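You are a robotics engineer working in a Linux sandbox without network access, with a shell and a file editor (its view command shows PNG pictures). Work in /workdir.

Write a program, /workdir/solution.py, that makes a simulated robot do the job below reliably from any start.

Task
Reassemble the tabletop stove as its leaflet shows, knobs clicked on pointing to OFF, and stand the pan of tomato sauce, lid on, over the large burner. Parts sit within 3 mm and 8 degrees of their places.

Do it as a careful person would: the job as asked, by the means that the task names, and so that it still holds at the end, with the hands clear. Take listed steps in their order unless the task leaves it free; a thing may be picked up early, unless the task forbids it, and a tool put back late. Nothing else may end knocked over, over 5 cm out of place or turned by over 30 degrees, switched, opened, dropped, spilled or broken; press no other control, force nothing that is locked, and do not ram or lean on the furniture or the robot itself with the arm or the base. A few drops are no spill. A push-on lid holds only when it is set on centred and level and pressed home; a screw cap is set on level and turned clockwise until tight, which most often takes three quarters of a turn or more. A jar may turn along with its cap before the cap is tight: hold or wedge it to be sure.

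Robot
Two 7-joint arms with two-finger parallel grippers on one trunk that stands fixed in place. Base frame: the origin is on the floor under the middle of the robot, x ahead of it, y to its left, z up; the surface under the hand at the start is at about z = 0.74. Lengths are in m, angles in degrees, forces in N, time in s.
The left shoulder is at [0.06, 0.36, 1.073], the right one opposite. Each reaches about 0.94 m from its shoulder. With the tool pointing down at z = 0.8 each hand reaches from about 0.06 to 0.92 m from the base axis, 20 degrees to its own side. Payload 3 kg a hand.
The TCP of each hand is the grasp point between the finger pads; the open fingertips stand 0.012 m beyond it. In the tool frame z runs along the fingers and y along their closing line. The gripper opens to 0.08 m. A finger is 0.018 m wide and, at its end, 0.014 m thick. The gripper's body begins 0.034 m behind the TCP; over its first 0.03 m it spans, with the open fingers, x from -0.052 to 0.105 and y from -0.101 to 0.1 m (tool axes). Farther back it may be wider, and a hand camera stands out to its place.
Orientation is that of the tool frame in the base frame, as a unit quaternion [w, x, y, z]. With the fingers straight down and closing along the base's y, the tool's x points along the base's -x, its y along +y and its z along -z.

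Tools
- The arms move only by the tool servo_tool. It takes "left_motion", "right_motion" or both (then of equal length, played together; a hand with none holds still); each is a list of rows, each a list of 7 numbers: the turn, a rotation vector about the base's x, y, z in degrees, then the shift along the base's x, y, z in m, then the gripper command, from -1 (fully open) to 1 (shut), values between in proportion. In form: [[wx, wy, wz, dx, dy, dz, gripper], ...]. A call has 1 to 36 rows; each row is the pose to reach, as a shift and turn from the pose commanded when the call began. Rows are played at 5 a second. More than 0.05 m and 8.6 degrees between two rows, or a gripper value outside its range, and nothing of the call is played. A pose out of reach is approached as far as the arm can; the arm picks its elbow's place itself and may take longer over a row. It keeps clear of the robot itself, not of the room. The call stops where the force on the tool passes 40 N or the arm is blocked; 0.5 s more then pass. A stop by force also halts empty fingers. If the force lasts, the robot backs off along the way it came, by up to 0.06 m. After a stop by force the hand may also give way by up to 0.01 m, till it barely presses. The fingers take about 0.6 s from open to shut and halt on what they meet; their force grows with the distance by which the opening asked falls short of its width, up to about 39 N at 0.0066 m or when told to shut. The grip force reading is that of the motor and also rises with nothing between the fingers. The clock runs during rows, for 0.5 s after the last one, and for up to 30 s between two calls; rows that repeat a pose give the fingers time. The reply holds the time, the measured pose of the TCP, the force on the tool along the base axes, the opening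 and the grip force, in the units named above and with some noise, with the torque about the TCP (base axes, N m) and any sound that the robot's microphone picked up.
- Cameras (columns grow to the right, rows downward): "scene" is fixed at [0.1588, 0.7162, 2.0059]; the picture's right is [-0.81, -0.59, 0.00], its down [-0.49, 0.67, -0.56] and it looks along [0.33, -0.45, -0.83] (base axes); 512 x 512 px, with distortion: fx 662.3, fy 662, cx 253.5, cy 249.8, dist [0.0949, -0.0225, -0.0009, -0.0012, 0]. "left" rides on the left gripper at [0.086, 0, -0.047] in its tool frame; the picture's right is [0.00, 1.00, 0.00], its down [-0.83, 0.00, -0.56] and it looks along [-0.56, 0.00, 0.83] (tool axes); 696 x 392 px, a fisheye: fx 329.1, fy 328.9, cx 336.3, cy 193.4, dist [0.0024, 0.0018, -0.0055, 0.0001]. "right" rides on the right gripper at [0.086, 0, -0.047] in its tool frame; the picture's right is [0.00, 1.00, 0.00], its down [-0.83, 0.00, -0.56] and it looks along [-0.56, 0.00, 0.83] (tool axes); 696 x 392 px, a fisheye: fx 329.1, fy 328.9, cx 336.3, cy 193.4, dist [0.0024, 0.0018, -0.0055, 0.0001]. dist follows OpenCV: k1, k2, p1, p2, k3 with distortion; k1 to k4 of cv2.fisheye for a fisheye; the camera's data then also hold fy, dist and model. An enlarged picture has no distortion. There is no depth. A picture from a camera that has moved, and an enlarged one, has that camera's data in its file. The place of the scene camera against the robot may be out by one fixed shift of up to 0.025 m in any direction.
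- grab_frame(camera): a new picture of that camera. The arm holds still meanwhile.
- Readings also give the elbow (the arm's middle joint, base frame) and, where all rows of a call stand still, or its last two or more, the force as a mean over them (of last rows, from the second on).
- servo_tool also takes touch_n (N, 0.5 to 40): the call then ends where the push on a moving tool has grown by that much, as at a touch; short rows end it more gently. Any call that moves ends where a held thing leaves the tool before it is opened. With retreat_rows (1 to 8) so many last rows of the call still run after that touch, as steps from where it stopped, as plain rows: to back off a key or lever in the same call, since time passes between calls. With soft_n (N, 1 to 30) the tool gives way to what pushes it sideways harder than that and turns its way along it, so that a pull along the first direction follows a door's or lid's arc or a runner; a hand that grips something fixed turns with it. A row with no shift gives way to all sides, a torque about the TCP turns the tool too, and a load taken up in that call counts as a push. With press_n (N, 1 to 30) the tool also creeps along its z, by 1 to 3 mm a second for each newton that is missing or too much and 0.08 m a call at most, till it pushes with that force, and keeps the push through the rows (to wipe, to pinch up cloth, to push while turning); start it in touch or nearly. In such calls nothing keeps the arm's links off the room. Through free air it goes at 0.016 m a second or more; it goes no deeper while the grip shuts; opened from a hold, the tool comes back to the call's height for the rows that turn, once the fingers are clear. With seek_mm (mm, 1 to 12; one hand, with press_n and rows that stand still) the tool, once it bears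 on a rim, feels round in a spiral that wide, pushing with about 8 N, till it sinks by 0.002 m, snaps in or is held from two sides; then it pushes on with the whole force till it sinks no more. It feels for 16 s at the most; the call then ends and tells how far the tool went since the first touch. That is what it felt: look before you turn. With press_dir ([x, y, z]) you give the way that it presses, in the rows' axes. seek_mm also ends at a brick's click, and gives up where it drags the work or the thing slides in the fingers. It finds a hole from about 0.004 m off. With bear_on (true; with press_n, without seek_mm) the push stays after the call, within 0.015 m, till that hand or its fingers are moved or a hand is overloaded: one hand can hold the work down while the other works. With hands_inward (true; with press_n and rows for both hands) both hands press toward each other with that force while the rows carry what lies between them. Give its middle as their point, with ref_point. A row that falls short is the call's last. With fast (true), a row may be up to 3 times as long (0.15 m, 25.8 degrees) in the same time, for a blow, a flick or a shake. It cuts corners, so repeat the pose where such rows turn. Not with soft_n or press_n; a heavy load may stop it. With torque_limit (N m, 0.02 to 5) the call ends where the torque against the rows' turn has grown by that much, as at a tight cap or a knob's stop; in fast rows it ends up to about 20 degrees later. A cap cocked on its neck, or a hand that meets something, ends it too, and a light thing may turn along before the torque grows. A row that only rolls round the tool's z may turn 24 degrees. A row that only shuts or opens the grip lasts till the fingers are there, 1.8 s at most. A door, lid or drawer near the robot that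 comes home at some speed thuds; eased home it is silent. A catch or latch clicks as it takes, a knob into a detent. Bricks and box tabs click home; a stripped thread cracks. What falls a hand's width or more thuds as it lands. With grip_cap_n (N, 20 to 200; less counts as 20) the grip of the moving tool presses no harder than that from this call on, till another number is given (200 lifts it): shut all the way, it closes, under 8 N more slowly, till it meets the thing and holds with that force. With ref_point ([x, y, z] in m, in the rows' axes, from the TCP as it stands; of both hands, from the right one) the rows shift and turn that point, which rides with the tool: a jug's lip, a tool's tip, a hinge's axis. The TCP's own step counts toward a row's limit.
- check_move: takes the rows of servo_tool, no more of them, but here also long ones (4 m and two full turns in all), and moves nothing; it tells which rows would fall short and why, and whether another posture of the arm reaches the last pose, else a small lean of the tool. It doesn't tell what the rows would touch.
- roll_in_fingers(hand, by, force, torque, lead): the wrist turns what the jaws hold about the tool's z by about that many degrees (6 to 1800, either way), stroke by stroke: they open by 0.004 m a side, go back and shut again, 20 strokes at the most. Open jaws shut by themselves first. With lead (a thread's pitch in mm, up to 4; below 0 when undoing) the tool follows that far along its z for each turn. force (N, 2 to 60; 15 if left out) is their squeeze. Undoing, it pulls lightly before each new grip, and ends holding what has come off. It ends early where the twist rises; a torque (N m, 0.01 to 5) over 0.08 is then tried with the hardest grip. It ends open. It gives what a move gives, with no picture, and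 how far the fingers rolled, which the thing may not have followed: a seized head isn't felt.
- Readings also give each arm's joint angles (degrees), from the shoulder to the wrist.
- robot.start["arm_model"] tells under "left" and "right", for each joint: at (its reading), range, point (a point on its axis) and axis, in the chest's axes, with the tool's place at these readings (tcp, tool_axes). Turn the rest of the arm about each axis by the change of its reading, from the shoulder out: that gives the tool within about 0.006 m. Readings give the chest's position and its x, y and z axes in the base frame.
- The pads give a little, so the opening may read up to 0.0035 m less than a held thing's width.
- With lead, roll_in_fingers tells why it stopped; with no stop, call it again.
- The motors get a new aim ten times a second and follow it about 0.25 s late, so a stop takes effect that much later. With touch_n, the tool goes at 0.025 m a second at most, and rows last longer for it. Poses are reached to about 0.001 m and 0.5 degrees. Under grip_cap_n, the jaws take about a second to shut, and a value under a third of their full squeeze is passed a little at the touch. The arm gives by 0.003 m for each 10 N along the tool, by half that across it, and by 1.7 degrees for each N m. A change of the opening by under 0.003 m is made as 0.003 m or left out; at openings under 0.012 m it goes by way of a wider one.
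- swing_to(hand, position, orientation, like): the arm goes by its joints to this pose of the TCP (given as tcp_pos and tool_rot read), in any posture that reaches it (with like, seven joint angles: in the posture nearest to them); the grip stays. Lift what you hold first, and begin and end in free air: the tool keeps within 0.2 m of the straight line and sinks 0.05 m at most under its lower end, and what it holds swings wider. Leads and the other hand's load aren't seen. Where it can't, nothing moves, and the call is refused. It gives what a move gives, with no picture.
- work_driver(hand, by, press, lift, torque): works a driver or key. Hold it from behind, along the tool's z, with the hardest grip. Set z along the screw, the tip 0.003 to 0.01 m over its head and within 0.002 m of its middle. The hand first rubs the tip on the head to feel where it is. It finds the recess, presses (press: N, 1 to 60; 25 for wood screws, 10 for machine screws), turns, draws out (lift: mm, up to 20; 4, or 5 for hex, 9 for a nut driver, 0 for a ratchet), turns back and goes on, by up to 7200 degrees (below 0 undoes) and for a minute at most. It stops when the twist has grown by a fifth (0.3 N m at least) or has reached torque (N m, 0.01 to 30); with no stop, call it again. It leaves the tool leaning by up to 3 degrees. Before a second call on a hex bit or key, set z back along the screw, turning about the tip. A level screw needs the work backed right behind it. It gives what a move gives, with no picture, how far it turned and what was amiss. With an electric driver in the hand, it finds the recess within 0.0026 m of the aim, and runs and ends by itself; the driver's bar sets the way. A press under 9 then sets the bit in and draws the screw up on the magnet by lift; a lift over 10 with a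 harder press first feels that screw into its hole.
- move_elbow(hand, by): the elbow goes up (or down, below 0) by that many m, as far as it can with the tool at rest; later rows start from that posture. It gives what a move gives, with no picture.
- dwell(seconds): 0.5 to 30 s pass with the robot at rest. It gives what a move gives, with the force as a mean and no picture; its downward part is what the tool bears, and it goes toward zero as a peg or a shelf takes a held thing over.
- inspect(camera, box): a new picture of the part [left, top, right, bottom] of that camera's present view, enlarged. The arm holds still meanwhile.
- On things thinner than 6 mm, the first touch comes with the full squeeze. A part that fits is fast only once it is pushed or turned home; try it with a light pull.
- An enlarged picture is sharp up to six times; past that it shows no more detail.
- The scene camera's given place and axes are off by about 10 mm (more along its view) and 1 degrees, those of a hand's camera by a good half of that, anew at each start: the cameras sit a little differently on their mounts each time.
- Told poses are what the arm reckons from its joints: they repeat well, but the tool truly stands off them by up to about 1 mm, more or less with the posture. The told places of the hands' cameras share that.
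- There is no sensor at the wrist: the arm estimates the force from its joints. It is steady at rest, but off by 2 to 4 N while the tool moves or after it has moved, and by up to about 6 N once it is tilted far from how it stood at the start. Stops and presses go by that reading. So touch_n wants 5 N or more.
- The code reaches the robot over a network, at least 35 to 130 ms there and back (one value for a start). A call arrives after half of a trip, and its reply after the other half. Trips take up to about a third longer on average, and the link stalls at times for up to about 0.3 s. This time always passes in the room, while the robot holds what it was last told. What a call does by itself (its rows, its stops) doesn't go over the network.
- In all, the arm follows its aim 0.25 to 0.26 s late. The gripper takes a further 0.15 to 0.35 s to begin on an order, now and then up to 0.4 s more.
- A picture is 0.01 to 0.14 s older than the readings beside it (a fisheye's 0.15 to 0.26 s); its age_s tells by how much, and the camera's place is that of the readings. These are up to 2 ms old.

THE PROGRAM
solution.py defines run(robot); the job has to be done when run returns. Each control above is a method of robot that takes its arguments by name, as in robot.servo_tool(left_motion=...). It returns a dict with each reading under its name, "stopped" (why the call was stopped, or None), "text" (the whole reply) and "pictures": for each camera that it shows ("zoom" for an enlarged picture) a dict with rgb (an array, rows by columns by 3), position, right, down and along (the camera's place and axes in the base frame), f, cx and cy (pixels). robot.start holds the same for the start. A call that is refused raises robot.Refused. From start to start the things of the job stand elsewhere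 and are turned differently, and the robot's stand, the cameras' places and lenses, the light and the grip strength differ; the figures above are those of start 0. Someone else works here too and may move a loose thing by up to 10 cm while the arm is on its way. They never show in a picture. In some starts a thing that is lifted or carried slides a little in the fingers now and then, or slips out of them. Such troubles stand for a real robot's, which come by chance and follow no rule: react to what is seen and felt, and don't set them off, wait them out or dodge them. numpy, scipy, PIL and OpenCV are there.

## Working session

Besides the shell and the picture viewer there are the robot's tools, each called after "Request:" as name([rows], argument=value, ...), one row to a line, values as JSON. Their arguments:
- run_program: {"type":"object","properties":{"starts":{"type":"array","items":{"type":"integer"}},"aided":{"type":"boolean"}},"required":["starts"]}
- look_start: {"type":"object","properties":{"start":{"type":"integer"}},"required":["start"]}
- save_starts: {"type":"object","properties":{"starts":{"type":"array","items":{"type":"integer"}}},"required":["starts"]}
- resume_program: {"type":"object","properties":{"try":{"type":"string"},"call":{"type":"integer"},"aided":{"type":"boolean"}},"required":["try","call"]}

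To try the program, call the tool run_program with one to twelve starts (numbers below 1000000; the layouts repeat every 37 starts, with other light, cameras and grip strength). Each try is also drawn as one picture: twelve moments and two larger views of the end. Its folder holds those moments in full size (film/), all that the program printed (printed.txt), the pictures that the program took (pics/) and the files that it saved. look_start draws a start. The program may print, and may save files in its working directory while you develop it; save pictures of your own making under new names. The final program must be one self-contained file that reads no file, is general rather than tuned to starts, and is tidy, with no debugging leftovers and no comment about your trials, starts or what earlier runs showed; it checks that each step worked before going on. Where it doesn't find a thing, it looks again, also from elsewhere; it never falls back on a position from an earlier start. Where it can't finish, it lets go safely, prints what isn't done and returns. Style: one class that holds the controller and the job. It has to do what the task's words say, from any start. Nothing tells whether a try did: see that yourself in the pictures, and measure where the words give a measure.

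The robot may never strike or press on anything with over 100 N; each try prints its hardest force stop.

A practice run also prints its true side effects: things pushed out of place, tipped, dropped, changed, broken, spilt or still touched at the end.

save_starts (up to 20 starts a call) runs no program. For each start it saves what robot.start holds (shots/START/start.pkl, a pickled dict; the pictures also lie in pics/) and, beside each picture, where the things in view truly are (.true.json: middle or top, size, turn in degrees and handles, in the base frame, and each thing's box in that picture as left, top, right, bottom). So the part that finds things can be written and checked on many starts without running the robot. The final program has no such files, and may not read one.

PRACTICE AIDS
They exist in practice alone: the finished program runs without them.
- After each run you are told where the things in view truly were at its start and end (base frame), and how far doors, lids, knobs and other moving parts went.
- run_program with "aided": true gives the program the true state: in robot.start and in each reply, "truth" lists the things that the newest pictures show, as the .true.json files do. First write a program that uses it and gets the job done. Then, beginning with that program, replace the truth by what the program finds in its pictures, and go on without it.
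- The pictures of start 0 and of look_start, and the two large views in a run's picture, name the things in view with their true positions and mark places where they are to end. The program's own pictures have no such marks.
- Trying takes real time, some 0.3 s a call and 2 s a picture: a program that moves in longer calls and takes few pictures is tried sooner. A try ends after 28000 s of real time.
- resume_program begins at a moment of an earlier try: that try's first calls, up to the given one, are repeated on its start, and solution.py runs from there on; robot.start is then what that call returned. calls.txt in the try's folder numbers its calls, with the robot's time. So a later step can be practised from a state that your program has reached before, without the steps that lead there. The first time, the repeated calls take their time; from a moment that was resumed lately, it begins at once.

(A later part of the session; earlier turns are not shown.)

Request:
run_program(starts=[20,24,6,11,12,13,14,15,16,17,18,21], aided=true)

```text
start 20: the program ran to its end; ended at 444 s after 237 calls; force stops 12, the hardest at 57 N; side effects: none; picture: runs/016_start20/film.png
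truly, at the start (base frame, m): tabletop stove middle [0.604, -0.104, 0.779], turned -95.0 degrees; mixer tube middle [0.837, 0.105, 0.755], turned -72.0 degrees; large burner crown middle [0.726, 0.343, 0.749], turned -70.0 degrees; large flame cap middle [0.787, -0.073, 0.745], turned -91.0 degrees; pan stand middle [0.535, 0.216, 0.766], turned -94.0 degrees; mixer tube middle [0.765, -0.017, 0.755], turned -95.0 degrees; medium burner crown middle [0.932, 0.277, 0.749], turned -92.0 degrees; medium flame cap middle [0.8, -0.15, 0.745], turned -81.0 degrees; pan stand middle [0.744, 0.215, 0.766], turned -80.0 degrees; mixer tube middle [0.811, 0.017, 0.755], turned -93.0 degrees; small burner crown middle [0.842, 0.349, 0.749], turned -46.0 degrees; small flame cap middle [0.821, -0.257, 0.745], turned -97.0 degrees; pan stand middle [0.589, 0.373, 0.766], turned -102.0 degrees; small sauce pan middle [0.906, -0.509, 0.762], turned -94.0 degrees; pan lid middle [0.678, -0.45, 0.759], turned -87.0 degrees; control knob middle [0.56, -0.402, 0.752], turned -84.0 degrees
truly, at the end (base frame, m): tabletop stove middle [0.604, -0.104, 0.779], turned -95.0 degrees; mixer tube middle [0.632, -0.107, 0.809], turned -66.0 degrees; large burner crown middle [0.641, 0.038, 0.815], turned -96.0 degrees; large flame cap middle [0.787, -0.073, 0.745], turned -91.0 degrees; pan stand middle [0.535, 0.216, 0.766], turned -94.0 degrees; mixer tube middle [0.646, 0.038, 0.809], turned -90.0 degrees; medium burner crown middle [0.416, -0.159, 0.749], turned -83.0 degrees; medium flame cap middle [0.8, -0.15, 0.745], turned -81.0 degrees; pan stand middle [0.745, 0.213, 0.766], turned -80.0 degrees; mixer tube middle [0.619, -0.251, 0.809], turned -89.0 degrees; small burner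 crown middle [0.616, -0.25, 0.815], turned -95.0 degrees; small flame cap middle [0.821, -0.257, 0.745], turned -97.0 degrees; pan stand middle [0.589, 0.373, 0.766], turned -102.0 degrees; small sauce pan middle [0.906, -0.509, 0.762], turned -94.0 degrees; pan lid middle [0.678, -0.45, 0.759], turned -87.0 degrees; control knob middle [0.56, -0.402, 0.752], turned -84.0 degrees
Setback: the medium crown does not go into its place.
Setback: the left arm was held up on its way.
Setback: the left arm was held up on its way.
Setback: the left arm was held up on its way.
Setback: the left arm was held up on its way.
Setback: the left arm was held up on its way.
Setback: the left arm was held up on its way.
Setback: the left arm was held up on its way.
Setback: the left arm was held up on its way.
Setback: the left arm was held up on its way.
Setback: the left arm was held up on its way.
Setback: the left arm was held up on its way.
Not done. Still to be fitted: knob, stand, knob, stand, knob, stand, pan, lid, large cap, medium crown, medium cap, small cap.

start 24: the program ran to its end; ended at 1066 s after 548 calls; force stops 1, the hardest at 42 N; side effects: none; picture: runs/016_start24/film.png
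truly, at the start (base frame, m): tabletop stove middle [0.629, -0.127, 0.779], turned -92.0 degrees; mixer tube middle [0.827, 0.007, 0.755], turned -79.0 degrees; large burner crown middle [0.667, 0.394, 0.749], turned -106.0 degrees; large flame cap middle [0.813, -0.094, 0.745], turned -95.0 degrees; pan stand middle [0.504, 0.19, 0.766], turned -101.0 degrees; mixer tube middle [0.836, -0.025, 0.755], turned -78.0 degrees; medium burner crown middle [0.876, 0.338, 0.749], turned -139.0 degrees; medium flame cap middle [0.811, -0.205, 0.745], turned -92.0 degrees; pan stand middle [0.824, 0.199, 0.766], turned -122.0 degrees; mixer tube middle [0.782, -0.013, 0.755], turned -79.0 degrees; small burner crown middle [0.756, 0.416, 0.749], turned -8.0 degrees; small flame cap middle [0.829, -0.312, 0.745], turned -72.0 degrees; pan stand middle [0.509, 0.399, 0.766], turned -112.0 degrees; small sauce pan middle [0.865, -0.502, 0.762], turned -90.0 degrees; pan lid middle [0.68, -0.466, 0.759], turned -84.0 degrees; control knob middle [0.449, -0.341, 0.752], turned -96.0 degrees
truly, at the end (base frame, m): tabletop stove middle [0.629, -0.127, 0.779], turned -92.0 degrees; large burner crown middle [0.658, 0.017, 0.815], turned -92.0 degrees; large flame cap middle [0.663, 0.017, 0.826], turned -128.0 degrees; pan stand middle [0.568, -0.19, 0.829], turned -81.0 degrees; medium burner crown middle [0.654, -0.128, 0.815], turned -91.0 degrees; medium flame cap middle [0.659, -0.128, 0.826], turned -93.0 degrees; pan stand middle [0.824, 0.199, 0.766], turned -122.0 degrees; small burner crown middle [0.648, -0.274, 0.815], turned -95.0 degrees; small flame cap middle [0.653, -0.275, 0.826], turned -93.0 degrees; pan stand middle [0.509, 0.399, 0.766], turned -112.0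 degrees; small sauce pan middle [0.865, -0.502, 0.762], turned -90.0 degrees; pan lid middle [0.68, -0.466, 0.759], turned -84.0 degrees; control knob middle [0.56, 0.021, 0.805], turned -92.0 degrees; control knob middle [0.555, -0.124, 0.805], turned -93.0 degrees; control knob middle [0.55, -0.269, 0.805], turned -92.0 degrees; jar lid middle [0.57, 0.603, 0.747], turned -90.0 degrees
Setback: the stand slipped out of the fingers.
Setback: cannot find the stand.
Setback: cannot find the stand.
Setback: cannot find the stand.
Setback: cannot find the stand.
Setback: cannot find the stand.
Setback: cannot find the stand.
Setback: cannot find the stand.
Setback: cannot find the stand.
Setback: cannot find the stand.
Setback: cannot find the stand.
Setback: cannot find the stand.
Setback: cannot find the stand.
Setback: cannot find the stand.
Not done. Still to be fitted: stand, stand, stand, pan, lid.

start 6: the program ran to its end; ended at 832 s after 432 calls; force stops 1, the hardest at 40 N; side effects: none; picture: runs/016_start6/film.png
truly, at the start (base frame, m): tabletop stove middle [0.586, -0.106, 0.779], turned -96.0 degrees; mixer tube middle [0.689, 0.157, 0.755], turned -73.0 degrees; large burner crown middle [0.707, 0.289, 0.749], turned -86.0 degrees; large flame cap middle [0.799, -0.101, 0.745], turned -58.0 degrees; pan stand middle [0.568, 0.222, 0.766], turned -89.0 degrees; mixer tube middle [0.83, 0.062, 0.755], turned -58.0 degrees; medium burner crown middle [0.824, 0.341, 0.749], turned -115.0 degrees; medium flame cap middle [0.819, -0.243, 0.745], turned -91.0 degrees; pan stand middle [0.845, 0.205, 0.766], turned -99.0 degrees; mixer tube middle [0.813, 0.027, 0.755], turned -125.0 degrees; small burner crown middle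 [0.915, 0.371, 0.749], turned -38.0 degrees; small flame cap middle [0.802, -0.338, 0.745], turned -76.0 degrees; pan stand middle [0.547, 0.377, 0.766], turned -74.0 degrees; small sauce pan middle [0.857, -0.508, 0.762], turned -88.0 degrees; pan lid middle [0.679, -0.441, 0.759], turned -97.0 degrees; control knob middle [0.521, -0.382, 0.752], turned -52.0 degrees
truly, at the end (base frame, m): tabletop stove middle [0.586, -0.106, 0.779], turned -96.0 degrees; large burner crown middle [0.627, 0.035, 0.815], turned -95.0 degrees; large flame cap middle [0.632, 0.034, 0.826], turned -63.0 degrees; pan stand middle [0.63, 0.035, 0.816], turned -96.0 degrees; medium burner crown middle [0.61, -0.109, 0.815], turned -96.0 degrees; medium flame cap middle [0.615, -0.109, 0.826], turned -77.0 degrees; pan stand middle [0.599, -0.253, 0.816], turned -96.0 degrees; small burner crown middle [0.594, -0.253, 0.815], turned -96.0 degrees; small flame cap middle [0.598, -0.254, 0.826], turned -112.0 degrees; pan stand middle [0.615, -0.109, 0.816], turned -96.0 degrees; small sauce pan middle [0.616, 0.088, 0.864], turned 104.0 degrees; pan lid middle [0.63, 0.035, 0.9], turned -94.0 degrees; control knob middle [0.513, -0.098, 0.805], turned -97.0 degrees; control knob middle [0.497, -0.243, 0.805], turned -96.0 degrees; control knob middle [0.528, 0.046, 0.805], turned -97.0 degrees; screw band middle [0.58, 0.52, 0.75], turned -90.0 degrees
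Setback: the knob is not between the fingers.
The stove is assembled and the lidded pan stands on it.

start 11: the program ran to its end; ended at 824 s after 418 calls; force stops 1, the hardest at 40 N; side effects: none; picture: runs/016_start11/film.png
truly, at the start (base frame, m): tabletop stove middle [0.59, -0.104, 0.779], turned -86.0 degrees; mixer tube middle [0.743, 0.076, 0.755], turned -89.0 degrees; large burner crown middle [0.666, 0.375, 0.749], turned -77.0 degrees; large flame cap middle [0.787, -0.136, 0.745], turned -92.0 degrees; pan stand middle [0.613, 0.209, 0.766], turned -86.0 degrees; mixer tube middle [0.818, 0.052, 0.755], turned -105.0 degrees; medium burner crown middle [0.898, 0.336, 0.749], turned -100.0 degrees; medium flame cap middle [0.777, -0.221, 0.745], turned -97.0 degrees; pan stand middle [0.84, 0.196, 0.766], turned -116.0 degrees; mixer tube middle [0.829, -0.023, 0.755], turned -123.0 degrees; small burner crown middle [0.801, 0.333, 0.749], turned 1.0 degrees; small flame cap middle [0.809, -0.338, 0.745], turned -89.0 degrees; pan stand middle [0.535, 0.356, 0.766], turned -83.0 degrees; small sauce pan middle [0.849, -0.516, 0.762], turned -93.0 degrees; pan lid middle [0.677, -0.45, 0.759], turned -90.0 degrees; control knob middle [0.566, -0.376, 0.752], turned -54.0 degrees
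truly, at the end (base frame, m): tabletop stove middle [0.59, -0.104, 0.779], turned -86.0 degrees; large burner crown middle [0.603, 0.042, 0.815], turned -86.0 degrees; large flame cap middle [0.608, 0.042, 0.826], turned -108.0 degrees; pan stand middle [0.607, 0.042, 0.816], turned -86.0 degrees; medium burner crown middle [0.614, -0.102, 0.815], turned -87.0 degrees; medium flame cap middle [0.619, -0.102, 0.826], turned -57.0 degrees; pan stand middle [0.629, -0.247, 0.816], turned -86.0 degrees; small burner crown middle [0.625, -0.246, 0.815], turned -86.0 degrees; small flame cap middle [0.63, -0.246, 0.826], turned -87.0 degrees; pan stand middle [0.619, -0.102, 0.816], turned -86.0 degrees; small sauce pan middle [0.586, 0.092, 0.864], turned 114.0 degrees; pan lid middle [0.608, 0.042, 0.9], turned -86.0 degrees; control knob middle [0.517, -0.11, 0.805], turned -85.0 degrees; control knob middle [0.528, -0.254, 0.805], turned -86.0 degrees; control knob middle [0.506, 0.035, 0.805], turned -86.0 degrees; jar lid middle [0.57, 0.603, 0.747], turned -90.0 degrees
Setback: the medium cap is not between the fingers.
The stove is assembled and the lidded pan stands on it.

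start 12: the program ran to its end; ended at 793 s after 412 calls; force stops 1, the hardest at 40 N; side effects: none; picture: runs/016_start12/film.png
truly, at the start (base frame, m): tabletop stove middle [0.594, -0.1, 0.779], turned -91.0 degrees; mixer tube middle [0.842, -0.023, 0.755], turned -90.0 degrees; large burner crown middle [0.68, 0.311, 0.749], turned -66.0 degrees; large flame cap middle [0.794, -0.107, 0.745], turned -70.0 degrees; pan stand middle [0.527, 0.212, 0.766], turned -103.0 degrees; mixer tube middle [0.759, 0.062, 0.755], turned -105.0 degrees; medium burner crown middle [0.888, 0.337, 0.749], turned -135.0 degrees; medium flame cap middle [0.783, -0.196, 0.745], turned -75.0 degrees; pan stand middle [0.824, 0.204, 0.766], turned -81.0 degrees; mixer tube middle [0.777, 0.004, 0.755], turned -125.0 degrees; small burner crown middle [0.739, 0.392, 0.749], turned 0.0 degrees; small flame cap middle [0.794, -0.293, 0.745], turned -76.0 degrees; pan stand middle [0.521, 0.384, 0.766], turned -65.0 degrees; small sauce pan middle [0.876, -0.497, 0.762], turned -115.0 degrees; pan lid middle [0.671, -0.463, 0.759], turned -90.0 degrees; control knob middle [0.423, -0.297, 0.752], turned -102.0 degrees
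truly, at the end (base frame, m): tabletop stove middle [0.594, -0.1, 0.779], turned -91.0 degrees; large burner crown middle [0.622, 0.044, 0.815], turned -91.0 degrees; large flame cap middle [0.626, 0.043, 0.826], turned -71.0 degrees; pan stand middle [0.622, -0.102, 0.816], turned -91.0 degrees; medium burner crown middle [0.618, -0.101, 0.815], turned -91.0 degrees; medium flame cap middle [0.623, -0.101, 0.826], turned -76.0 degrees; pan stand middle [0.626, 0.044, 0.816], turned -92.0 degrees; small burner crown middle [0.615, -0.245, 0.815], turned -91.0 degrees; small flame cap middle [0.62, -0.245, 0.826], turned -78.0 degrees; pan stand middle [0.619, -0.247, 0.816], turned -92.0 degrees; small sauce pan middle [0.609, 0.095, 0.864], turned 108.0 degrees; pan lid middle [0.626, 0.043, 0.9], turned -91.0 degrees; control knob middle [0.524, 0.047, 0.805], turned -92.0 degrees; control knob middle [0.52, -0.098, 0.805], turned -91.0 degrees; control knob middle [0.517, -0.243, 0.805], turned -92.0 degrees; jar lid middle [0.57, 0.603, 0.747], turned -90.0 degrees
The stove is assembled and the lidded pan stands on it.

start 13: the program ran to its end; ended at 970 s after 529 calls; force stops 0; side effects: none; picture: runs/016_start13/film.png
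truly, at the start (base frame, m): tabletop stove middle [0.606, -0.095, 0.779], turned -91.0 degrees; mixer tube middle [0.783, -0.048, 0.755], turned -75.0 degrees; large burner crown middle [0.726, 0.343, 0.749], turned -70.0 degrees; large flame cap middle [0.791, -0.124, 0.745], turned -103.0 degrees; pan stand middle [0.54, 0.213, 0.766], turned -89.0 degrees; mixer tube middle [0.801, 0.09, 0.755], turned -56.0 degrees; medium burner crown middle [0.821, 0.342, 0.749], turned -125.0 degrees; medium flame cap middle [0.788, -0.234, 0.745], turned -105.0 degrees; pan stand middle [0.816, 0.22, 0.766], turned -84.0 degrees; mixer tube middle [0.741, 0.083, 0.755], turned -99.0 degrees; small burner crown middle [0.732, 0.426, 0.749], turned -44.0 degrees; small flame cap middle [0.757, -0.302, 0.745], turned -87.0 degrees; pan stand middle [0.561, 0.392, 0.766], turned -62.0 degrees; small sauce pan middle [0.875, -0.495, 0.762], turned -108.0 degrees; pan lid middle [0.677, -0.45, 0.759], turned -90.0 degrees; control knob middle [0.557, -0.384, 0.752], turned -93.0 degrees
truly, at the end (base frame, m): tabletop stove middle [0.606, -0.095, 0.779], turned -91.0 degrees; large burner crown middle [0.634, 0.05, 0.818], turned -93.0 degrees; large flame cap middle [0.638, 0.051, 0.828], turned -134.0 degrees; pan stand middle [0.554, 0.003, 0.83], turned -87.0 degrees; medium burner crown middle [0.63, -0.095, 0.815], turned -91.0 degrees; medium flame cap middle [0.635, -0.095, 0.826], turned -122.0 degrees; pan stand middle [0.816, 0.22, 0.766], turned -84.0 degrees; small burner crown middle [0.626, -0.24, 0.815], turned -91.0 degrees; small flame cap middle [0.63, -0.24, 0.826], turned -88.0 degrees; pan stand middle [0.561, 0.392, 0.766], turned -62.0 degrees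; small sauce pan middle [0.875, -0.495, 0.762], turned -108.0 degrees; pan lid middle [0.677, -0.45, 0.759], turned -90.0 degrees; control knob middle [0.536, 0.052, 0.805], turned -92.0 degrees; control knob middle [0.532, -0.093, 0.805], turned -91.0 degrees; control knob middle [0.529, -0.238, 0.805], turned -92.0 degrees; jar lid middle [0.57, 0.603, 0.747], turned -90.0 degrees
Setback: the medium cap is not between the fingers.
Setback: the stand slipped out of the fingers.
Setback: cannot find the stand.
Setback: cannot find the stand.
Setback: cannot find the stand.
Setback: cannot find the stand.
Setback: cannot find the stand.
Setback: cannot find the stand.
Setback: cannot find the stand.
Setback: cannot find the stand.
Setback: cannot find the stand.
Setback: cannot find the stand.
Setback: cannot find the stand.
Setback: cannot find the stand.
Setback: cannot find the stand.
Not done. Still to be fitted: stand, stand, stand, pan, lid.

start 14: the program ran to its end; ended at 760 s after 407 calls; force stops 0; side effects: none; picture: runs/016_start14/film.png
truly, at the start (base frame, m): tabletop stove middle [0.586, -0.116, 0.779], turned -89.0 degrees; mixer tube middle [0.731, -0.033, 0.755], turned -63.0 degrees; large burner crown middle [0.726, 0.343, 0.749], turned -70.0 degrees; large flame cap middle [0.769, -0.096, 0.745], turned -109.0 degrees; pan stand middle [0.609, 0.214, 0.766], turned -100.0 degrees; mixer tube middle [0.753, 0.031, 0.755], turned -99.0 degrees; medium burner crown middle [0.933, 0.303, 0.749], turned -98.0 degrees; medium flame cap middle [0.743, -0.253, 0.745], turned -103.0 degrees; pan stand middle [0.811, 0.207, 0.766], turned -95.0 degrees; mixer tube middle [0.818, 0.02, 0.755], turned -82.0 degrees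; small burner crown middle [0.839, 0.336, 0.749], turned 5.0 degrees; small flame cap middle [0.81, -0.277, 0.745], turned -84.0 degrees; pan stand middle [0.598, 0.368, 0.766], turned -86.0 degrees; small sauce pan middle [0.898, -0.498, 0.762], turned -100.0 degrees; pan lid middle [0.699, -0.472, 0.759], turned -98.0 degrees; control knob middle [0.49, -0.407, 0.752], turned -71.0 degrees
truly, at the end (base frame, m): tabletop stove middle [0.586, -0.116, 0.779], turned -89.0 degrees; large burner crown middle [0.606, 0.029, 0.815], turned -88.0 degrees; large flame cap middle [0.611, 0.028, 0.826], turned -126.0 degrees; pan stand middle [0.614, -0.116, 0.816], turned -89.0 degrees; medium burner crown middle [0.609, -0.116, 0.815], turned -89.0 degrees; medium flame cap middle [0.613, -0.116, 0.826], turned -152.0 degrees; pan stand middle [0.619, -0.261, 0.816], turned -89.0 degrees; small burner crown middle [0.613, -0.261, 0.815], turned -88.0 degrees; small flame cap middle [0.618, -0.261, 0.826], turned -73.0 degrees; pan stand middle [0.609, 0.029, 0.816], turned -89.0 degrees; small sauce pan middle [0.591, 0.079, 0.864], turned 111.0 degrees; pan lid middle [0.611, 0.027, 0.9], turned -96.0 degrees; control knob middle [0.512, -0.118, 0.805], turned -89.0 degrees; control knob middle [0.508, 0.027, 0.805], turned -89.0 degrees; control knob middle [0.516, -0.263, 0.805], turned -89.0 degrees; jar lid middle [0.57, 0.603, 0.747], turned -90.0 degrees
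The stove is assembled and the lidded pan stands on it.

start 15: the program ran to its end; ended at 727 s after 407 calls; force stops 2, the hardest at 40 N; side effects: none; picture: runs/016_start15/film.png
truly, at the start (base frame, m): tabletop stove middle [0.61, -0.098, 0.779], turned -91.0 degrees; mixer tube middle [0.761, 0.085, 0.755], turned -79.0 degrees; large burner crown middle [0.7, 0.378, 0.749], turned -44.0 degrees; large flame cap middle [0.777, -0.123, 0.745], turned -115.0 degrees; pan stand middle [0.587, 0.213, 0.766], turned -102.0 degrees; mixer tube middle [0.793, 0.04, 0.755], turned -107.0 degrees; medium burner crown middle [0.735, 0.205, 0.749], turned -93.0 degrees; medium flame cap middle [0.761, -0.235, 0.745], turned -89.0 degrees; pan stand middle [0.873, 0.183, 0.766], turned -85.0 degrees; mixer tube middle [0.768, -0.046, 0.755], turned -64.0 degrees; small burner crown middle [0.863, 0.353, 0.749], turned -18.0 degrees; small flame cap middle [0.823, -0.305, 0.745], turned -98.0 degrees; pan stand middle [0.519, 0.374, 0.766], turned -103.0 degrees; small sauce pan middle [0.875, -0.489, 0.762], turned -109.0 degrees; pan lid middle [0.677, -0.45, 0.759], turned -90.0 degrees; control knob middle [0.443, -0.349, 0.752], turned -100.0 degrees
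truly, at the end (base frame, m): tabletop stove middle [0.61, -0.098, 0.779], turned -91.0 degrees; large burner crown middle [0.637, 0.046, 0.815], turned -91.0 degrees; large flame cap middle [0.642, 0.046, 0.826], turned -86.0 degrees; pan stand middle [0.639, -0.098, 0.816], turned -91.0 degrees; medium burner crown middle [0.634, -0.098, 0.815], turned -91.0 degrees; medium flame cap middle [0.638, -0.098, 0.826], turned -120.0 degrees; pan stand middle [0.636, -0.244, 0.816], turned -91.0 degrees; small burner crown middle [0.631, -0.244, 0.815], turned -92.0 degrees; small flame cap middle [0.635, -0.244, 0.826], turned -110.0 degrees; pan stand middle [0.64, 0.046, 0.816], turned -91.0 degrees; small sauce pan middle [0.624, 0.097, 0.864], turned 109.0 degrees; pan lid middle [0.642, 0.044, 0.9], turned -91.0 degrees; control knob middle [0.539, 0.048, 0.805], turned -92.0 degrees; control knob middle [0.536, -0.097, 0.805], turned -91.0 degrees; control knob middle [0.533, -0.242, 0.805], turned -91.0 degrees; jar lid middle [0.57, 0.603, 0.747], turned -90.0 degrees
The stove is assembled and the lidded pan stands on it.

start 16: the program ran to its end; ended at 1029 s after 539 calls; force stops 2, the hardest at 40 N; side effects: none; picture: runs/016_start16/film.png
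truly, at the start (base frame, m): tabletop stove middle [0.607, -0.108, 0.779], turned -85.0 degrees; mixer tube middle [0.816, 0.077, 0.755], turned -88.0 degrees; large burner crown middle [0.696, 0.347, 0.749], turned -77.0 degrees; large flame cap middle [0.795, -0.098, 0.745], turned -85.0 degrees; pan stand middle [0.57, 0.211, 0.766], turned -84.0 degrees; mixer tube middle [0.83, 0.033, 0.755], turned -61.0 degrees; medium burner crown middle [0.929, 0.266, 0.749], turned -135.0 degrees; medium flame cap middle [0.825, -0.183, 0.745], turned -94.0 degrees; pan stand middle [0.757, 0.218, 0.766], turned -82.0 degrees; mixer tube middle [0.779, -0.039, 0.755], turned -60.0 degrees; small burner crown middle [0.9, 0.38, 0.749], turned 2.0 degrees; small flame cap middle [0.784, -0.27, 0.745], turned -81.0 degrees; pan stand middle [0.553, 0.393, 0.766], turned -69.0 degrees; small sauce pan middle [0.867, -0.479, 0.762], turned -102.0 degrees; pan lid middle [0.677, -0.455, 0.759], turned -95.0 degrees; control knob middle [0.484, -0.383, 0.752], turned -101.0 degrees
truly, at the end (base frame, m): tabletop stove middle [0.611, -0.11, 0.779], turned -85.0 degrees; mixer tube middle [0.639, -0.109, 0.809], turned -86.0 degrees; large burner crown middle [0.624, 0.035, 0.815], turned -86.0 degrees; large flame cap middle [0.628, 0.035, 0.826], turned -85.0 degrees; pan stand middle [0.651, -0.252, 0.816], turned -86.0 degrees; medium burner crown middle [0.634, -0.11, 0.815], turned -88.0 degrees; medium flame cap middle [0.622, -0.159, 0.798], turned -141.0 degrees; pan stand middle [0.757, 0.218, 0.766], turned -82.0 degrees; small burner crown middle [0.646, -0.253, 0.815], turned -86.0 degrees; small flame cap middle [0.652, -0.252, 0.826], turned -86.0 degrees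; pan stand middle [0.606, 0.024, 0.853], turned 53.0 degrees; small sauce pan middle [0.867, -0.479, 0.762], turned -102.0 degrees; pan lid middle [0.677, -0.455, 0.759], turned -95.0 degrees; control knob middle [0.538, -0.116, 0.805], turned -86.0 degrees; control knob middle [0.549, -0.261, 0.805], turned -86.0 degrees; control knob middle [0.526, 0.028, 0.805], turned -86.0 degrees
Setback: the stand slipped out of the fingers.
Setback: cannot find the stand.
Setback: cannot find the stand.
Setback: cannot find the stand.
Setback: cannot find the stand.
Setback: cannot find the stand.
Setback: cannot find the stand.
Setback: cannot find the stand.
Setback: cannot find the stand.
Setback: cannot find the stand.
Setback: cannot find the stand.
Setback: cannot find the stand.
Setback: cannot find the stand.
Not done. Still to be fitted: stand, stand, pan, lid.

start 17: the program ran to its end; ended at 1029 s after 543 calls; force stops 0; side effects: none; picture: runs/016_start17/film.png
truly, at the start (base frame, m): tabletop stove middle [0.593, -0.126, 0.779], turned -89.0 degrees; mixer tube middle [0.749, 0.059, 0.755], turned -94.0 degrees; large burner crown middle [0.726, 0.343, 0.749], turned -70.0 degrees; large flame cap middle [0.803, -0.138, 0.745], turned -101.0 degrees; pan stand middle [0.538, 0.193, 0.766], turned -111.0 degrees; mixer tube middle [0.737, -0.052, 0.755], turned -61.0 degrees; medium burner crown middle [0.869, 0.336, 0.749], turned -117.0 degrees; medium flame cap middle [0.793, -0.232, 0.745], turned -96.0 degrees; pan stand middle [0.797, 0.2, 0.766], turned -115.0 degrees; mixer tube middle [0.727, -0.134, 0.755], turned -72.0 degrees; small burner crown middle [0.817, 0.441, 0.749], turned -17.0 degrees; small flame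 cap middle [0.755, -0.334, 0.745], turned -59.0 degrees; pan stand middle [0.592, 0.395, 0.766], turned -107.0 degrees; small sauce pan middle [0.831, -0.522, 0.762], turned -97.0 degrees; pan lid middle [0.677, -0.45, 0.759], turned -90.0 degrees; control knob middle [0.438, -0.277, 0.752], turned -101.0 degrees
truly, at the end (base frame, m): tabletop stove middle [0.593, -0.126, 0.779], turned -89.0 degrees; large burner crown middle [0.612, 0.02, 0.815], turned -90.0 degrees; large flame cap middle [0.615, 0.02, 0.826], turned -117.0 degrees; pan stand middle [0.538, 0.193, 0.766], turned -111.0 degrees; medium burner crown middle [0.615, -0.126, 0.815], turned -90.0 degrees; medium flame cap middle [0.62, -0.125, 0.826], turned -76.0 degrees; pan stand middle [0.723, -0.049, 0.8], turned -109.0 degrees; small burner crown middle [0.618, -0.27, 0.815], turned -89.0 degrees; small flame cap middle [0.622, -0.269, 0.826], turned -57.0 degrees; pan stand middle [0.592, 0.395, 0.766], turned -107.0 degrees; small sauce pan middle [0.831, -0.522, 0.762], turned -97.0 degrees; pan lid middle [0.677, -0.45, 0.759], turned -90.0 degrees; control knob middle [0.521, -0.272, 0.805], turned -89.0 degrees; control knob middle [0.516, 0.018, 0.805], turned -89.0 degrees; control knob middle [0.519, -0.127, 0.805], turned -90.0 degrees; jar lid middle [0.57, 0.603, 0.747], turned -90.0 degrees
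Setback: the large cap slipped out of the fingers.
Setback: the stand slipped out of the fingers.
Setback: cannot find the stand.
Setback: cannot find the stand.
Setback: cannot find the stand.
Setback: cannot find the stand.
Setback: cannot find the stand.
Setback: cannot find the stand.
Setback: cannot find the stand.
Setback: cannot find the stand.
Setback: cannot find the stand.
Setback: cannot find the stand.
Setback: cannot find the stand.
Setback: cannot find the stand.
Setback: cannot find the stand.
Not done. Still to be fitted: stand, stand, stand, pan, lid.

start 18: the program ran to its end; ended at 834 s after 437 calls; force stops 0; side effects: none; picture: runs/016_start18/film.png
truly, at the start (base frame, m): tabletop stove middle [0.6, -0.106, 0.779], turned -84.0 degrees; mixer tube middle [0.826, 0.051, 0.755], turned -111.0 degrees; large burner crown middle [0.675, 0.386, 0.749], turned -72.0 degrees; large flame cap middle [0.792, -0.109, 0.745], turned -114.0 degrees; pan stand middle [0.556, 0.218, 0.766], turned -86.0 degrees; mixer tube middle [0.831, -0.032, 0.755], turned -100.0 degrees; medium burner crown middle [0.879, 0.331, 0.749], turned -116.0 degrees; medium flame cap middle [0.809, -0.239, 0.745], turned -106.0 degrees; pan stand middle [0.716, 0.216, 0.766], turned -85.0 degrees; mixer tube middle [0.767, 0.03, 0.755], turned -120.0 degrees; small burner crown middle [0.789, 0.352, 0.749], turned -36.0 degrees; small flame cap middle [0.821, -0.329, 0.745], turned -87.0 degrees; pan stand middle [0.506, 0.376, 0.766], turned -89.0 degrees; small sauce pan middle [0.822, -0.505, 0.762], turned -90.0 degrees; pan lid middle [0.677, -0.45, 0.759], turned -90.0 degrees; control knob middle [0.497, -0.411, 0.752], turned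 -53.0 degrees
truly, at the end (base frame, m): tabletop stove middle [0.6, -0.106, 0.779], turned -84.0 degrees; large burner crown middle [0.608, 0.041, 0.815], turned -84.0 degrees; large flame cap middle [0.613, 0.041, 0.826], turned -144.0 degrees; pan stand middle [0.644, -0.247, 0.816], turned -84.0 degrees; medium burner crown middle [0.623, -0.103, 0.815], turned -84.0 degrees; medium flame cap middle [0.627, -0.102, 0.826], turned -84.0 degrees; pan stand middle [0.612, 0.041, 0.816], turned -84.0 degrees; small burner crown middle [0.639, -0.248, 0.815], turned -84.0 degrees; small flame cap middle [0.643, -0.248, 0.826], turned -81.0 degrees; pan stand middle [0.627, -0.103, 0.816], turned -84.0 degrees; small sauce pan middle [0.588, 0.091, 0.864], turned 116.0 degrees; pan lid middle [0.612, 0.042, 0.9], turned -94.0 degrees; control knob middle [0.526, -0.114, 0.805], turned -84.0 degrees; control knob middle [0.511, 0.031, 0.805], turned -84.0 degrees; control knob middle [0.542, -0.258, 0.805], turned -84.0 degrees; jar lid middle [0.57, 0.603, 0.747], turned -90.0 degrees
Setback: the medium cap slipped out of the fingers.
Setback: the stand slipped out of the fingers.
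The stove is assembled and the lidded pan stands on it.

start 21: the program ran to its end; ended at 736 s after 370 calls; force stops 0; side effects: none; picture: runs/016_start21/film.png
truly, at the start (base frame, m): tabletop stove middle [0.623, -0.106, 0.779], turned -88.0 degrees; mixer tube middle [0.824, 0.075, 0.755], turned -123.0 degrees; large burner crown middle [0.68, 0.363, 0.749], turned -64.0 degrees; large flame cap middle [0.808, -0.082, 0.745], turned -97.0 degrees; pan stand middle [0.49, 0.222, 0.766], turned -90.0 degrees; mixer tube middle [0.829, -0.017, 0.755], turned -86.0 degrees; medium burner crown middle [0.787, 0.319, 0.749], turned -94.0 degrees; medium flame cap middle [0.779, -0.186, 0.745], turned -88.0 degrees; pan stand middle [0.773, 0.202, 0.766], turned -81.0 degrees; mixer tube middle [0.78, 0.051, 0.755], turned -108.0 degrees; small burner crown middle [0.891, 0.341, 0.749], turned -4.0 degrees; small flame cap middle [0.778, -0.253, 0.745], turned -107.0 degrees; pan stand middle [0.539, 0.377, 0.766], turned -92.0 degrees; small sauce pan middle [0.882, -0.486, 0.762], turned -109.0 degrees; pan lid middle [0.68, -0.449, 0.759], turned -86.0 degrees; control knob middle [0.47, -0.299, 0.752], turned -87.0 degrees
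truly, at the end (base frame, m): tabletop stove middle [0.623, -0.106, 0.779], turned -88.0 degrees; mixer tube middle [0.651, -0.106, 0.809], turned -121.0 degrees; large burner crown middle [0.643, 0.039, 0.818], turned -86.0 degrees; large flame cap middle [0.808, -0.082, 0.745], turned -97.0 degrees; pan stand middle [0.49, 0.222, 0.766], turned -90.0 degrees; mixer tube middle [0.656, -0.25, 0.809], turned -84.0 degrees; medium burner crown middle [0.647, -0.106, 0.815], turned -88.0 degrees; medium flame cap middle [0.779, -0.186, 0.745], turned -88.0 degrees; pan stand middle [0.773, 0.202, 0.766], turned -81.0 degrees; mixer tube middle [0.647, 0.04, 0.809], turned -105.0 degrees; small burner crown middle [0.891, 0.341, 0.749], turned -4.0 degrees; small flame cap middle [0.778, -0.253, 0.745], turned -107.0 degrees; pan stand middle [0.539, 0.377, 0.766], turned -92.0 degrees; small sauce pan middle [0.882, -0.486, 0.762], turned -109.0 degrees; pan lid middle [0.68, -0.449, 0.759], turned -86.0 degrees; control knob middle [0.47, -0.299, 0.752], turned -87.0 degrees
Setback: the large crown does not sit right.
Setback: the large crown is not between the fingers.
Setback: cannot find the large crown.
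Setback: cannot find the large crown.
Setback: cannot find the large crown.
Setback: cannot find the large crown.
Setback: cannot find the large crown.
Setback: cannot find the large crown.
Setback: cannot find the large crown.
Setback: cannot find the large crown.
Setback: cannot find the large crown.
Setback: cannot find the large crown.
Setback: cannot find the large crown.
Not done. Still to be fitted: knob, stand, knob, stand, knob, stand, pan, lid, large crown, large cap, medium cap, small crown, small cap.
```

```bash
cd /workdir && python3 dev/sum.py runs/016_start* | cut -c1-150 | awk '!(/cannot find/ && seen[$0]++)' | grep -v "cannot find" 
```

```text
== runs/016_start11 418 calls; checks 18 max xy 1.5 min found 0.54 jams 0 seeks 0
   [170] TROUBLE the medium cap is not between the fingers 
== runs/016_start12 412 calls; checks 18 max xy 1.0 min found 0.52 jams 1 seeks 0
      [258]    hold [ 0.   0.  -3.9] [ 0.1 -0.6 -0.1] 0.91 79
      [306]    hold [ 0.3 -0.4 -0.2] [0.  2.9 0.4] 0.9 347
== runs/016_start13 529 calls; checks 12 max xy 0.7 min found 0.66 jams 0 seeks 0
   [161] TROUBLE the medium cap is not between the fingers 
   [302] TROUBLE the stand slipped out of the fingers at [ 0.56 -0.07  0.9 ] 
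== runs/016_start14 407 calls; checks 18 max xy 1.5 min found 0.6 jams 0 seeks 0
== runs/016_start15 407 calls; checks 18 max xy 0.9 min found 0.61 jams 1 seeks 0
      [300]    hold [ 0.8  0.2 -1. ] [ 0.1  8.2 -0.2] 0.88 340
      [377]    hold [ 1.8 -0.1 -0.3] [ 0.1  1.4 -0.3] 0.81 146
== runs/016_start16 539 calls; checks 13 max xy 0.7 min found 0.66 jams 3 seeks 0
      [309]    hold [ 1.4 -0.2 -1.8] [0.3 7.  0.1] 0.88 345
   [327] TROUBLE the stand slipped out of the fingers at [ 0.66 -0.07  0.89] 
== runs/016_start17 543 calls; checks 12 max xy 1.1 min found 0.66 jams 0 seeks 0
      [132]    hold [-0.1 -0.  -0.2] [0.4 0.1 2.7] 0.72 240
   [214] TROUBLE the large cap slipped out of the fingers at [ 0.8  -0.14  0.85] 
      [230]    hold [ 0.5  0.1 -3.9] [-0.1 -1.4 -0.1] 0.87 92
      [250]    hold [-0.5  0.2  0.6] [-0.1 -2.8  0. ] 0.89 72
      [271]    hold [-0.3  0.1 -2.2] [ 0.2 -0.6  1.8] 0.79 78
   [314] TROUBLE the stand slipped out of the fingers at [ 0.65 -0.1   0.9 ] 
== runs/016_start18 437 calls; checks 18 max xy 1.2 min found 0.53 jams 1 seeks 0
   [177] TROUBLE the medium cap slipped out of the fingers at [ 0.81 -0.24  0.84] 
   [310] TROUBLE the stand slipped out of the fingers at [0.53 0.24 0.81] 
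== runs/016_start20 237 calls; checks 5 max xy 1.2 min found 0.66 jams 11 seeks 0
      [158]    hold [-1.5 -0.1  0. ] [ 0.7 -9.3  0.8] 0.74 214
      [162]    hold [-2.6 -0.   0.1] [  0.  -13.4   0.6] 0.8 225
   [163]    miss [-3.6  0.3  1.5] [-0.1 -0.1 -0. ] 
      [166]    hold [-1.8 -0.  -0.6] [ -0.  -11.7  -1. ] 0.75 224
   [167]    miss [-2.6  0.5  2.5] [-0.1 -0.4 -0.4] 
      [170]    hold [-1.7 -0.  -0.7] [  0.  -10.1  -0.6] 0.73 237
   [171]    miss [-8.1  0.4  3. ] [ 0.7 -1.5 -0. ] 
   [194] TROUBLE the medium crown does not go into its place 
   [198]    miss [-21.4  -0.2   0.8] [-0.3 -0.1  0.2] 
   [198] TROUBLE the left arm was held up on its way 
   [201]    miss [-21.5   0.6   2.3] [-0.4 -0.1 -0.4] 
   [201] TROUBLE the left arm was held up on its way 
   [204]    miss [-20.3   0.2   0.5] [ 0.9 -1.5 -0.1] 
   [204] TROUBLE the left arm was held up on its way 
   [207]    miss [-20.1   2.2   1.4] [ 0.5 -1.6  0. ] 
   [207] TROUBLE the left arm was held up on its way 
   [210]    miss [-21.4   0.7   1.9] [ 0.4 -0.3 -0.1] 
   [210] TROUBLE the left arm was held up on its way 
   [213]    miss [-19.2   1.    0.7] [ 1.  -2.9 -0.4] 
   [213] TROUBLE the left arm was held up on its way 
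   [216]    miss [-21.5   0.6   1. ] [ 0.  -0.3  0.1] 
   [216] TROUBLE the left arm was held up on its way 
   [219]    miss [-19.2   1.3   0.1] [ 0.1 -2.6  0.1] 
   [219] TROUBLE the left arm was held up on its way 
   [222]    miss [-19.4   0.6  -0.5] [ 0.6 -2.5 -0.1] 
   [222] TROUBLE the left arm was held up on its way 
   [225]    miss [-19.7   1.7  -0.4] [ 0.6 -2.4 -0.2] 
   [225] TROUBLE the left arm was held up on its way 
   [228]    miss [-19.5   2.   -1.2] [ 0.5 -2.8 -0.2] 
   [228] TROUBLE the left arm was held up on its way 
   [231]    miss [-21.3  -0.7   1.7] [-0.5 -0.4 -0. ] 
== runs/016_start21 370 calls; checks 5 max xy 0.7 min found 0.29 jams 3 seeks 0
   [134] TROUBLE the large crown does not sit right 
   [175] TROUBLE the large crown is not between the fingers 
== runs/016_start24 548 calls; checks 12 max xy 0.9 min found 0.63 jams 1 seeks 0
   [318]    miss [4.5 9.  6.6] [ 2.8 -1.7  2.2] 
   [319] TROUBLE the stand slipped out of the fingers at [ 0.62 -0.29  0.9 ] 
== runs/016_start6 432 calls; checks 18 max xy 1.0 min found 0.5 jams 2 seeks 0
   [287] TROUBLE the knob is not between the fingers 
      [324]    hold [ 1.5  0.2 -5.5] [ 0.7 18.4 -0.2] 0.74 406
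```

```bash
cd /workdir && cat dev/slips.py; python3 dev/slips.py runs/016_start*
```

```text
import pickle,numpy as np,sys,re
for d in sys.argv[1:]:
    try: st,log=pickle.load(open(d+'/log.pkl','rb')); L=open(d+'/dbg.txt').read()
    except Exception: continue
    for m in re.finditer(r'\[(\d+)\] TROUBLE the (.*) slipped',L):
        i=int(m[1]); g=[int(x) for x in re.findall(r'\[(\d+)\] +gap',L) if int(x)<=i][-1]
        n,kw,r=log[i-1]; h=[q[:-7] for q in kw if q.endswith('_motion')][0]; r0=log[g-1][2]
        name={'stand':'pan stand','lid':'pan lid','pan':'sauce pan'}.get(m[2],m[2].replace(' crown',' burner crown').replace(' cap',' flame cap'))
        T=[t for _,_,x in log[i:i+25] for t in x.get('truth',[]) if name in t['name']]
        T=min(T,key=lambda t:np.hypot(*np.subtract(t['centre'],r[h+'_tcp_pos'])[:2])) if T else None
        print(d[5:],i,m[2],f"after {r['time_s']-r0['time_s']:.1f}s from",np.round(r0[h+'_tcp_pos'][:2],2),'at',np.round(r[h+'_tcp_pos'],2),'lies',T and (T['centre'],T['tilt']))
016_start13 302 stand after 4.7s from [0.51 0.18] at [ 0.56 -0.07  0.9 ] lies ([0.554, 0.003, 0.83], 14)
016_start16 327 stand after 6.1s from [0.57 0.43] at [ 0.66 -0.07  0.89] lies ([0.606, 0.024, 0.853], 92)
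016_start17 214 large cap after 2.3s from [ 0.8  -0.14] at [ 0.8  -0.14  0.85] lies ([0.802, -0.141, 0.745], 0)
016_start17 314 stand after 6.1s from [0.84 0.21] at [ 0.65 -0.1   0.9 ] lies ([0.723, -0.049, 0.8], 44)
016_start18 177 medium cap after 2.5s from [ 0.81 -0.24] at [ 0.81 -0.24  0.84] lies ([0.807, -0.236, 0.745], 0)
016_start18 310 stand after 1.3s from [0.53 0.24] at [0.53 0.24 0.81] lies ([0.554, 0.222, 0.766], 0)
016_start24 319 stand after 7.8s from [0.47 0.17] at [ 0.62 -0.29  0.9 ] lies ([0.568, -0.19, 0.829], 14)
```

```bash
cd /workdir && cat dev/trace.py; for s in "13 294 303" "16 318 328" "17 305 315" "24 310 320"; do set -- $s; echo "=== $1"; python3 dev/trace.py runs/016_start$1 $2 $3 "pan stand" | cut -c1-260; done
```

```text
import pickle,sys,numpy as np
st,log=pickle.load(open(sys.argv[1]+'/log.pkl','rb')); a,b=int(sys.argv[2]),int(sys.argv[3]); name=sys.argv[4] if len(sys.argv)>4 else '@'
for i in range(a,b+1):
    n,kw,r=log[i-1]; h=[k[:-7] for k in kw if k.endswith('_motion')]
    if h:
        h=h[0]; print(i,r['time_s'],h[0],len(kw[h+'_motion']),np.round(np.array(kw[h+'_motion'][-1][3:6])*1000).astype(int).tolist(),r[h+'_tcp_pos'],'gap',r[h+'_finger_gap'],r[h+'_grip_force'],'Fz',r[h+'_contact_force'][2],(r['stopped'] or '')[:60],r.get('heard',''))
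    else: print(i,n,[(t['centre'],t['yaw'],t['tilt']) for t in r.get('truth',[]) if name in t['name']])
=== 13
294 526.4 r 15 [-17, 423, -26] [0.5127, 0.1833, 0.8618] gap 0.0141 0.1 Fz -0.2  
295 grab_frame [([0.54, 0.213, 0.766], -89.0, 0), ([0.816, 0.22, 0.766], -84.0, 0), ([0.561, 0.392, 0.766], -62.0, 0)]
296 530.7 r 15 [0, 1, -70] [0.512, 0.1846, 0.7927] gap 0.0141 0.2 Fz -0.3  
297 inspect [([0.54, 0.213, 0.766], -89.0, 0), ([0.816, 0.22, 0.766], -84.0, 0), ([0.561, 0.392, 0.766], -62.0, 0)]
298 532.5 r 3 [0, 0, 0] [0.5121, 0.1845, 0.7928] gap 0.006 5.3 Fz -0.2  
299 538.6 r 3 [0, 0, 0] [0.5121, 0.1845, 0.7928] gap 0.006 5.9 Fz -0.1  
300 539.6 r 2 [0, 0, 20] [0.5121, 0.1846, 0.8127] gap 0.006 5.6 Fz -3.3  
301 541.0 r 3 [0, 0, 84] [0.5122, 0.1842, 0.8973] gap 0.006 5.6 Fz -2.9  
302 543.3 r 15 [90, -453, 0] [0.5628, -0.0699, 0.8971] gap 0.0 25.2 Fz 0.4 stopped in row 9 (right hand): the held thing left the tool; 
303 544.7 r 3 [0, 0, 0] [0.5628, -0.0698, 0.8968] gap 0.0081 0.0 Fz 0.5  
=== 16
318 610.2 r 10 [-73, -279, 156] [0.5505, -0.5605, 1.0701] gap 0.0138 0.0 Fz 0.8  
319 615.6 l 24 [19, -151, -207] [0.5686, 0.4297, 0.8627] gap 0.014 0.2 Fz 0.2  
320 grab_frame [([0.649, -0.249, 0.816], -85.0, 0), ([0.757, 0.218, 0.766], -82.0, 0), ([0.553, 0.393, 0.766], -69.0, 0)]
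321 619.9 l 16 [0, 0, -70] [0.5692, 0.43, 0.7933] gap 0.014 0.0 Fz 2.0  
322 inspect [([0.649, -0.249, 0.816], -85.0, 0), ([0.757, 0.218, 0.766], -82.0, 0), ([0.553, 0.393, 0.766], -69.0, 0)]
323 621.7 l 3 [0, 0, 0] [0.5694, 0.4301, 0.7924] gap 0.006 6.5 Fz 1.9  
324 627.7 l 3 [0, 0, 0] [0.5694, 0.4301, 0.7924] gap 0.006 6.8 Fz 2.0  
325 628.8 l 2 [0, 0, 20] [0.5689, 0.4303, 0.8123] gap 0.0057 5.5 Fz -2.9  
326 630.0 l 3 [0, 0, 82] [0.5687, 0.4297, 0.8942] gap 0.006 5.6 Fz -2.0  
327 633.8 l 17 [93, -504, 0] [0.6608, -0.0691, 0.8946] gap 0.0 27.7 Fz 0.4 stopped in row 17 (left hand): the held thing left the tool; 
328 635.2 l 3 [0, 0, 0] [0.6607, -0.0689, 0.8949] gap 0.0081 0.0 Fz -0.6  
=== 17
305 inspect [([0.538, 0.193, 0.766], -111.0, 0), ([0.797, 0.2, 0.766], -115.0, 0), ([0.592, 0.395, 0.766], -107.0, 0)]
306 568.5 l 19 [315, 485, -24] [0.8348, 0.2136, 0.8622] gap 0.0141 0.0 Fz -2.3  
307 grab_frame [([0.538, 0.193, 0.766], -111.0, 0), ([0.797, 0.2, 0.766], -115.0, 0), ([0.592, 0.395, 0.766], -107.0, 0)]
308 572.8 l 15 [-1, 0, -69] [0.8349, 0.2138, 0.7938] gap 0.0141 0.1 Fz -0.9  
309 inspect [([0.538, 0.193, 0.766], -111.0, 0), ([0.797, 0.2, 0.766], -115.0, 0), ([0.592, 0.395, 0.766], -107.0, 0)]
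310 575.0 l 3 [0, 0, 0] [0.835, 0.2138, 0.7939] gap 0.0061 4.3 Fz -1.0  
311 581.1 l 3 [0, 0, 0] [0.835, 0.2138, 0.7939] gap 0.0061 4.3 Fz -1.0  
312 582.7 l 2 [0, 0, 20] [0.8348, 0.2137, 0.8134] gap 0.0058 28.2 Fz -3.6  
313 584.1 l 3 [0, 0, 83] [0.8342, 0.2141, 0.8966] gap 0.0058 28.6 Fz -2.6  
314 587.2 l 12 [-185, -311, 0] [0.6495, -0.0978, 0.8959] gap 0.0 21.2 Fz -0.7 stopped in row 12 (left hand): the held thing left the tool; 
315 588.9 l 3 [0, 0, 0] [0.6496, -0.0975, 0.8959] gap 0.008 0.1 Fz -0.9  
=== 24
310 605.1 r 29 [-84, 292, -24] [0.472, 0.1677, 0.8633] gap 0.0141 0.0 Fz 0.2  
311 grab_frame [([0.504, 0.19, 0.766], -101.0, 0), ([0.824, 0.199, 0.766], -122.0, 0), ([0.509, 0.399, 0.766], -112.0, 0)]
312 609.7 r 16 [0, 0, -70] [0.4719, 0.1677, 0.7933] gap 0.0141 0.2 Fz 1.8  
313 inspect [([0.504, 0.19, 0.766], -101.0, 0), ([0.824, 0.199, 0.766], -122.0, 0), ([0.509, 0.399, 0.766], -112.0, 0)]
314 611.8 r 3 [0, 0, 0] [0.4717, 0.1678, 0.7931] gap 0.006 5.5 Fz 1.8  
315 617.8 r 3 [0, 0, 0] [0.4717, 0.1678, 0.7931] gap 0.006 4.7 Fz 1.8  
316 618.9 r 2 [0, 0, 20] [0.4724, 0.1678, 0.814] gap 0.006 5.9 Fz -3.2  
317 620.7 r 3 [0, 0, 83] [0.4716, 0.1681, 0.896] gap 0.0057 32.0 Fz -3.2  
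318 624.6 r 16 [151, -468, 1] [0.6206, -0.2898, 0.9029] gap 0.0122 32.0 Fz 15.1  
319 625.6 r 3 [2, -10, -14] [0.6215, -0.2907, 0.8988] gap 0.0 25.2 Fz -0.2 stopped in row 2 (right hand): the force on the tool passed  
320 627.0 r 3 [0, 0, 0] [0.6214, -0.2891, 0.8995] gap 0.008 0.1 Fz 0.1  
```

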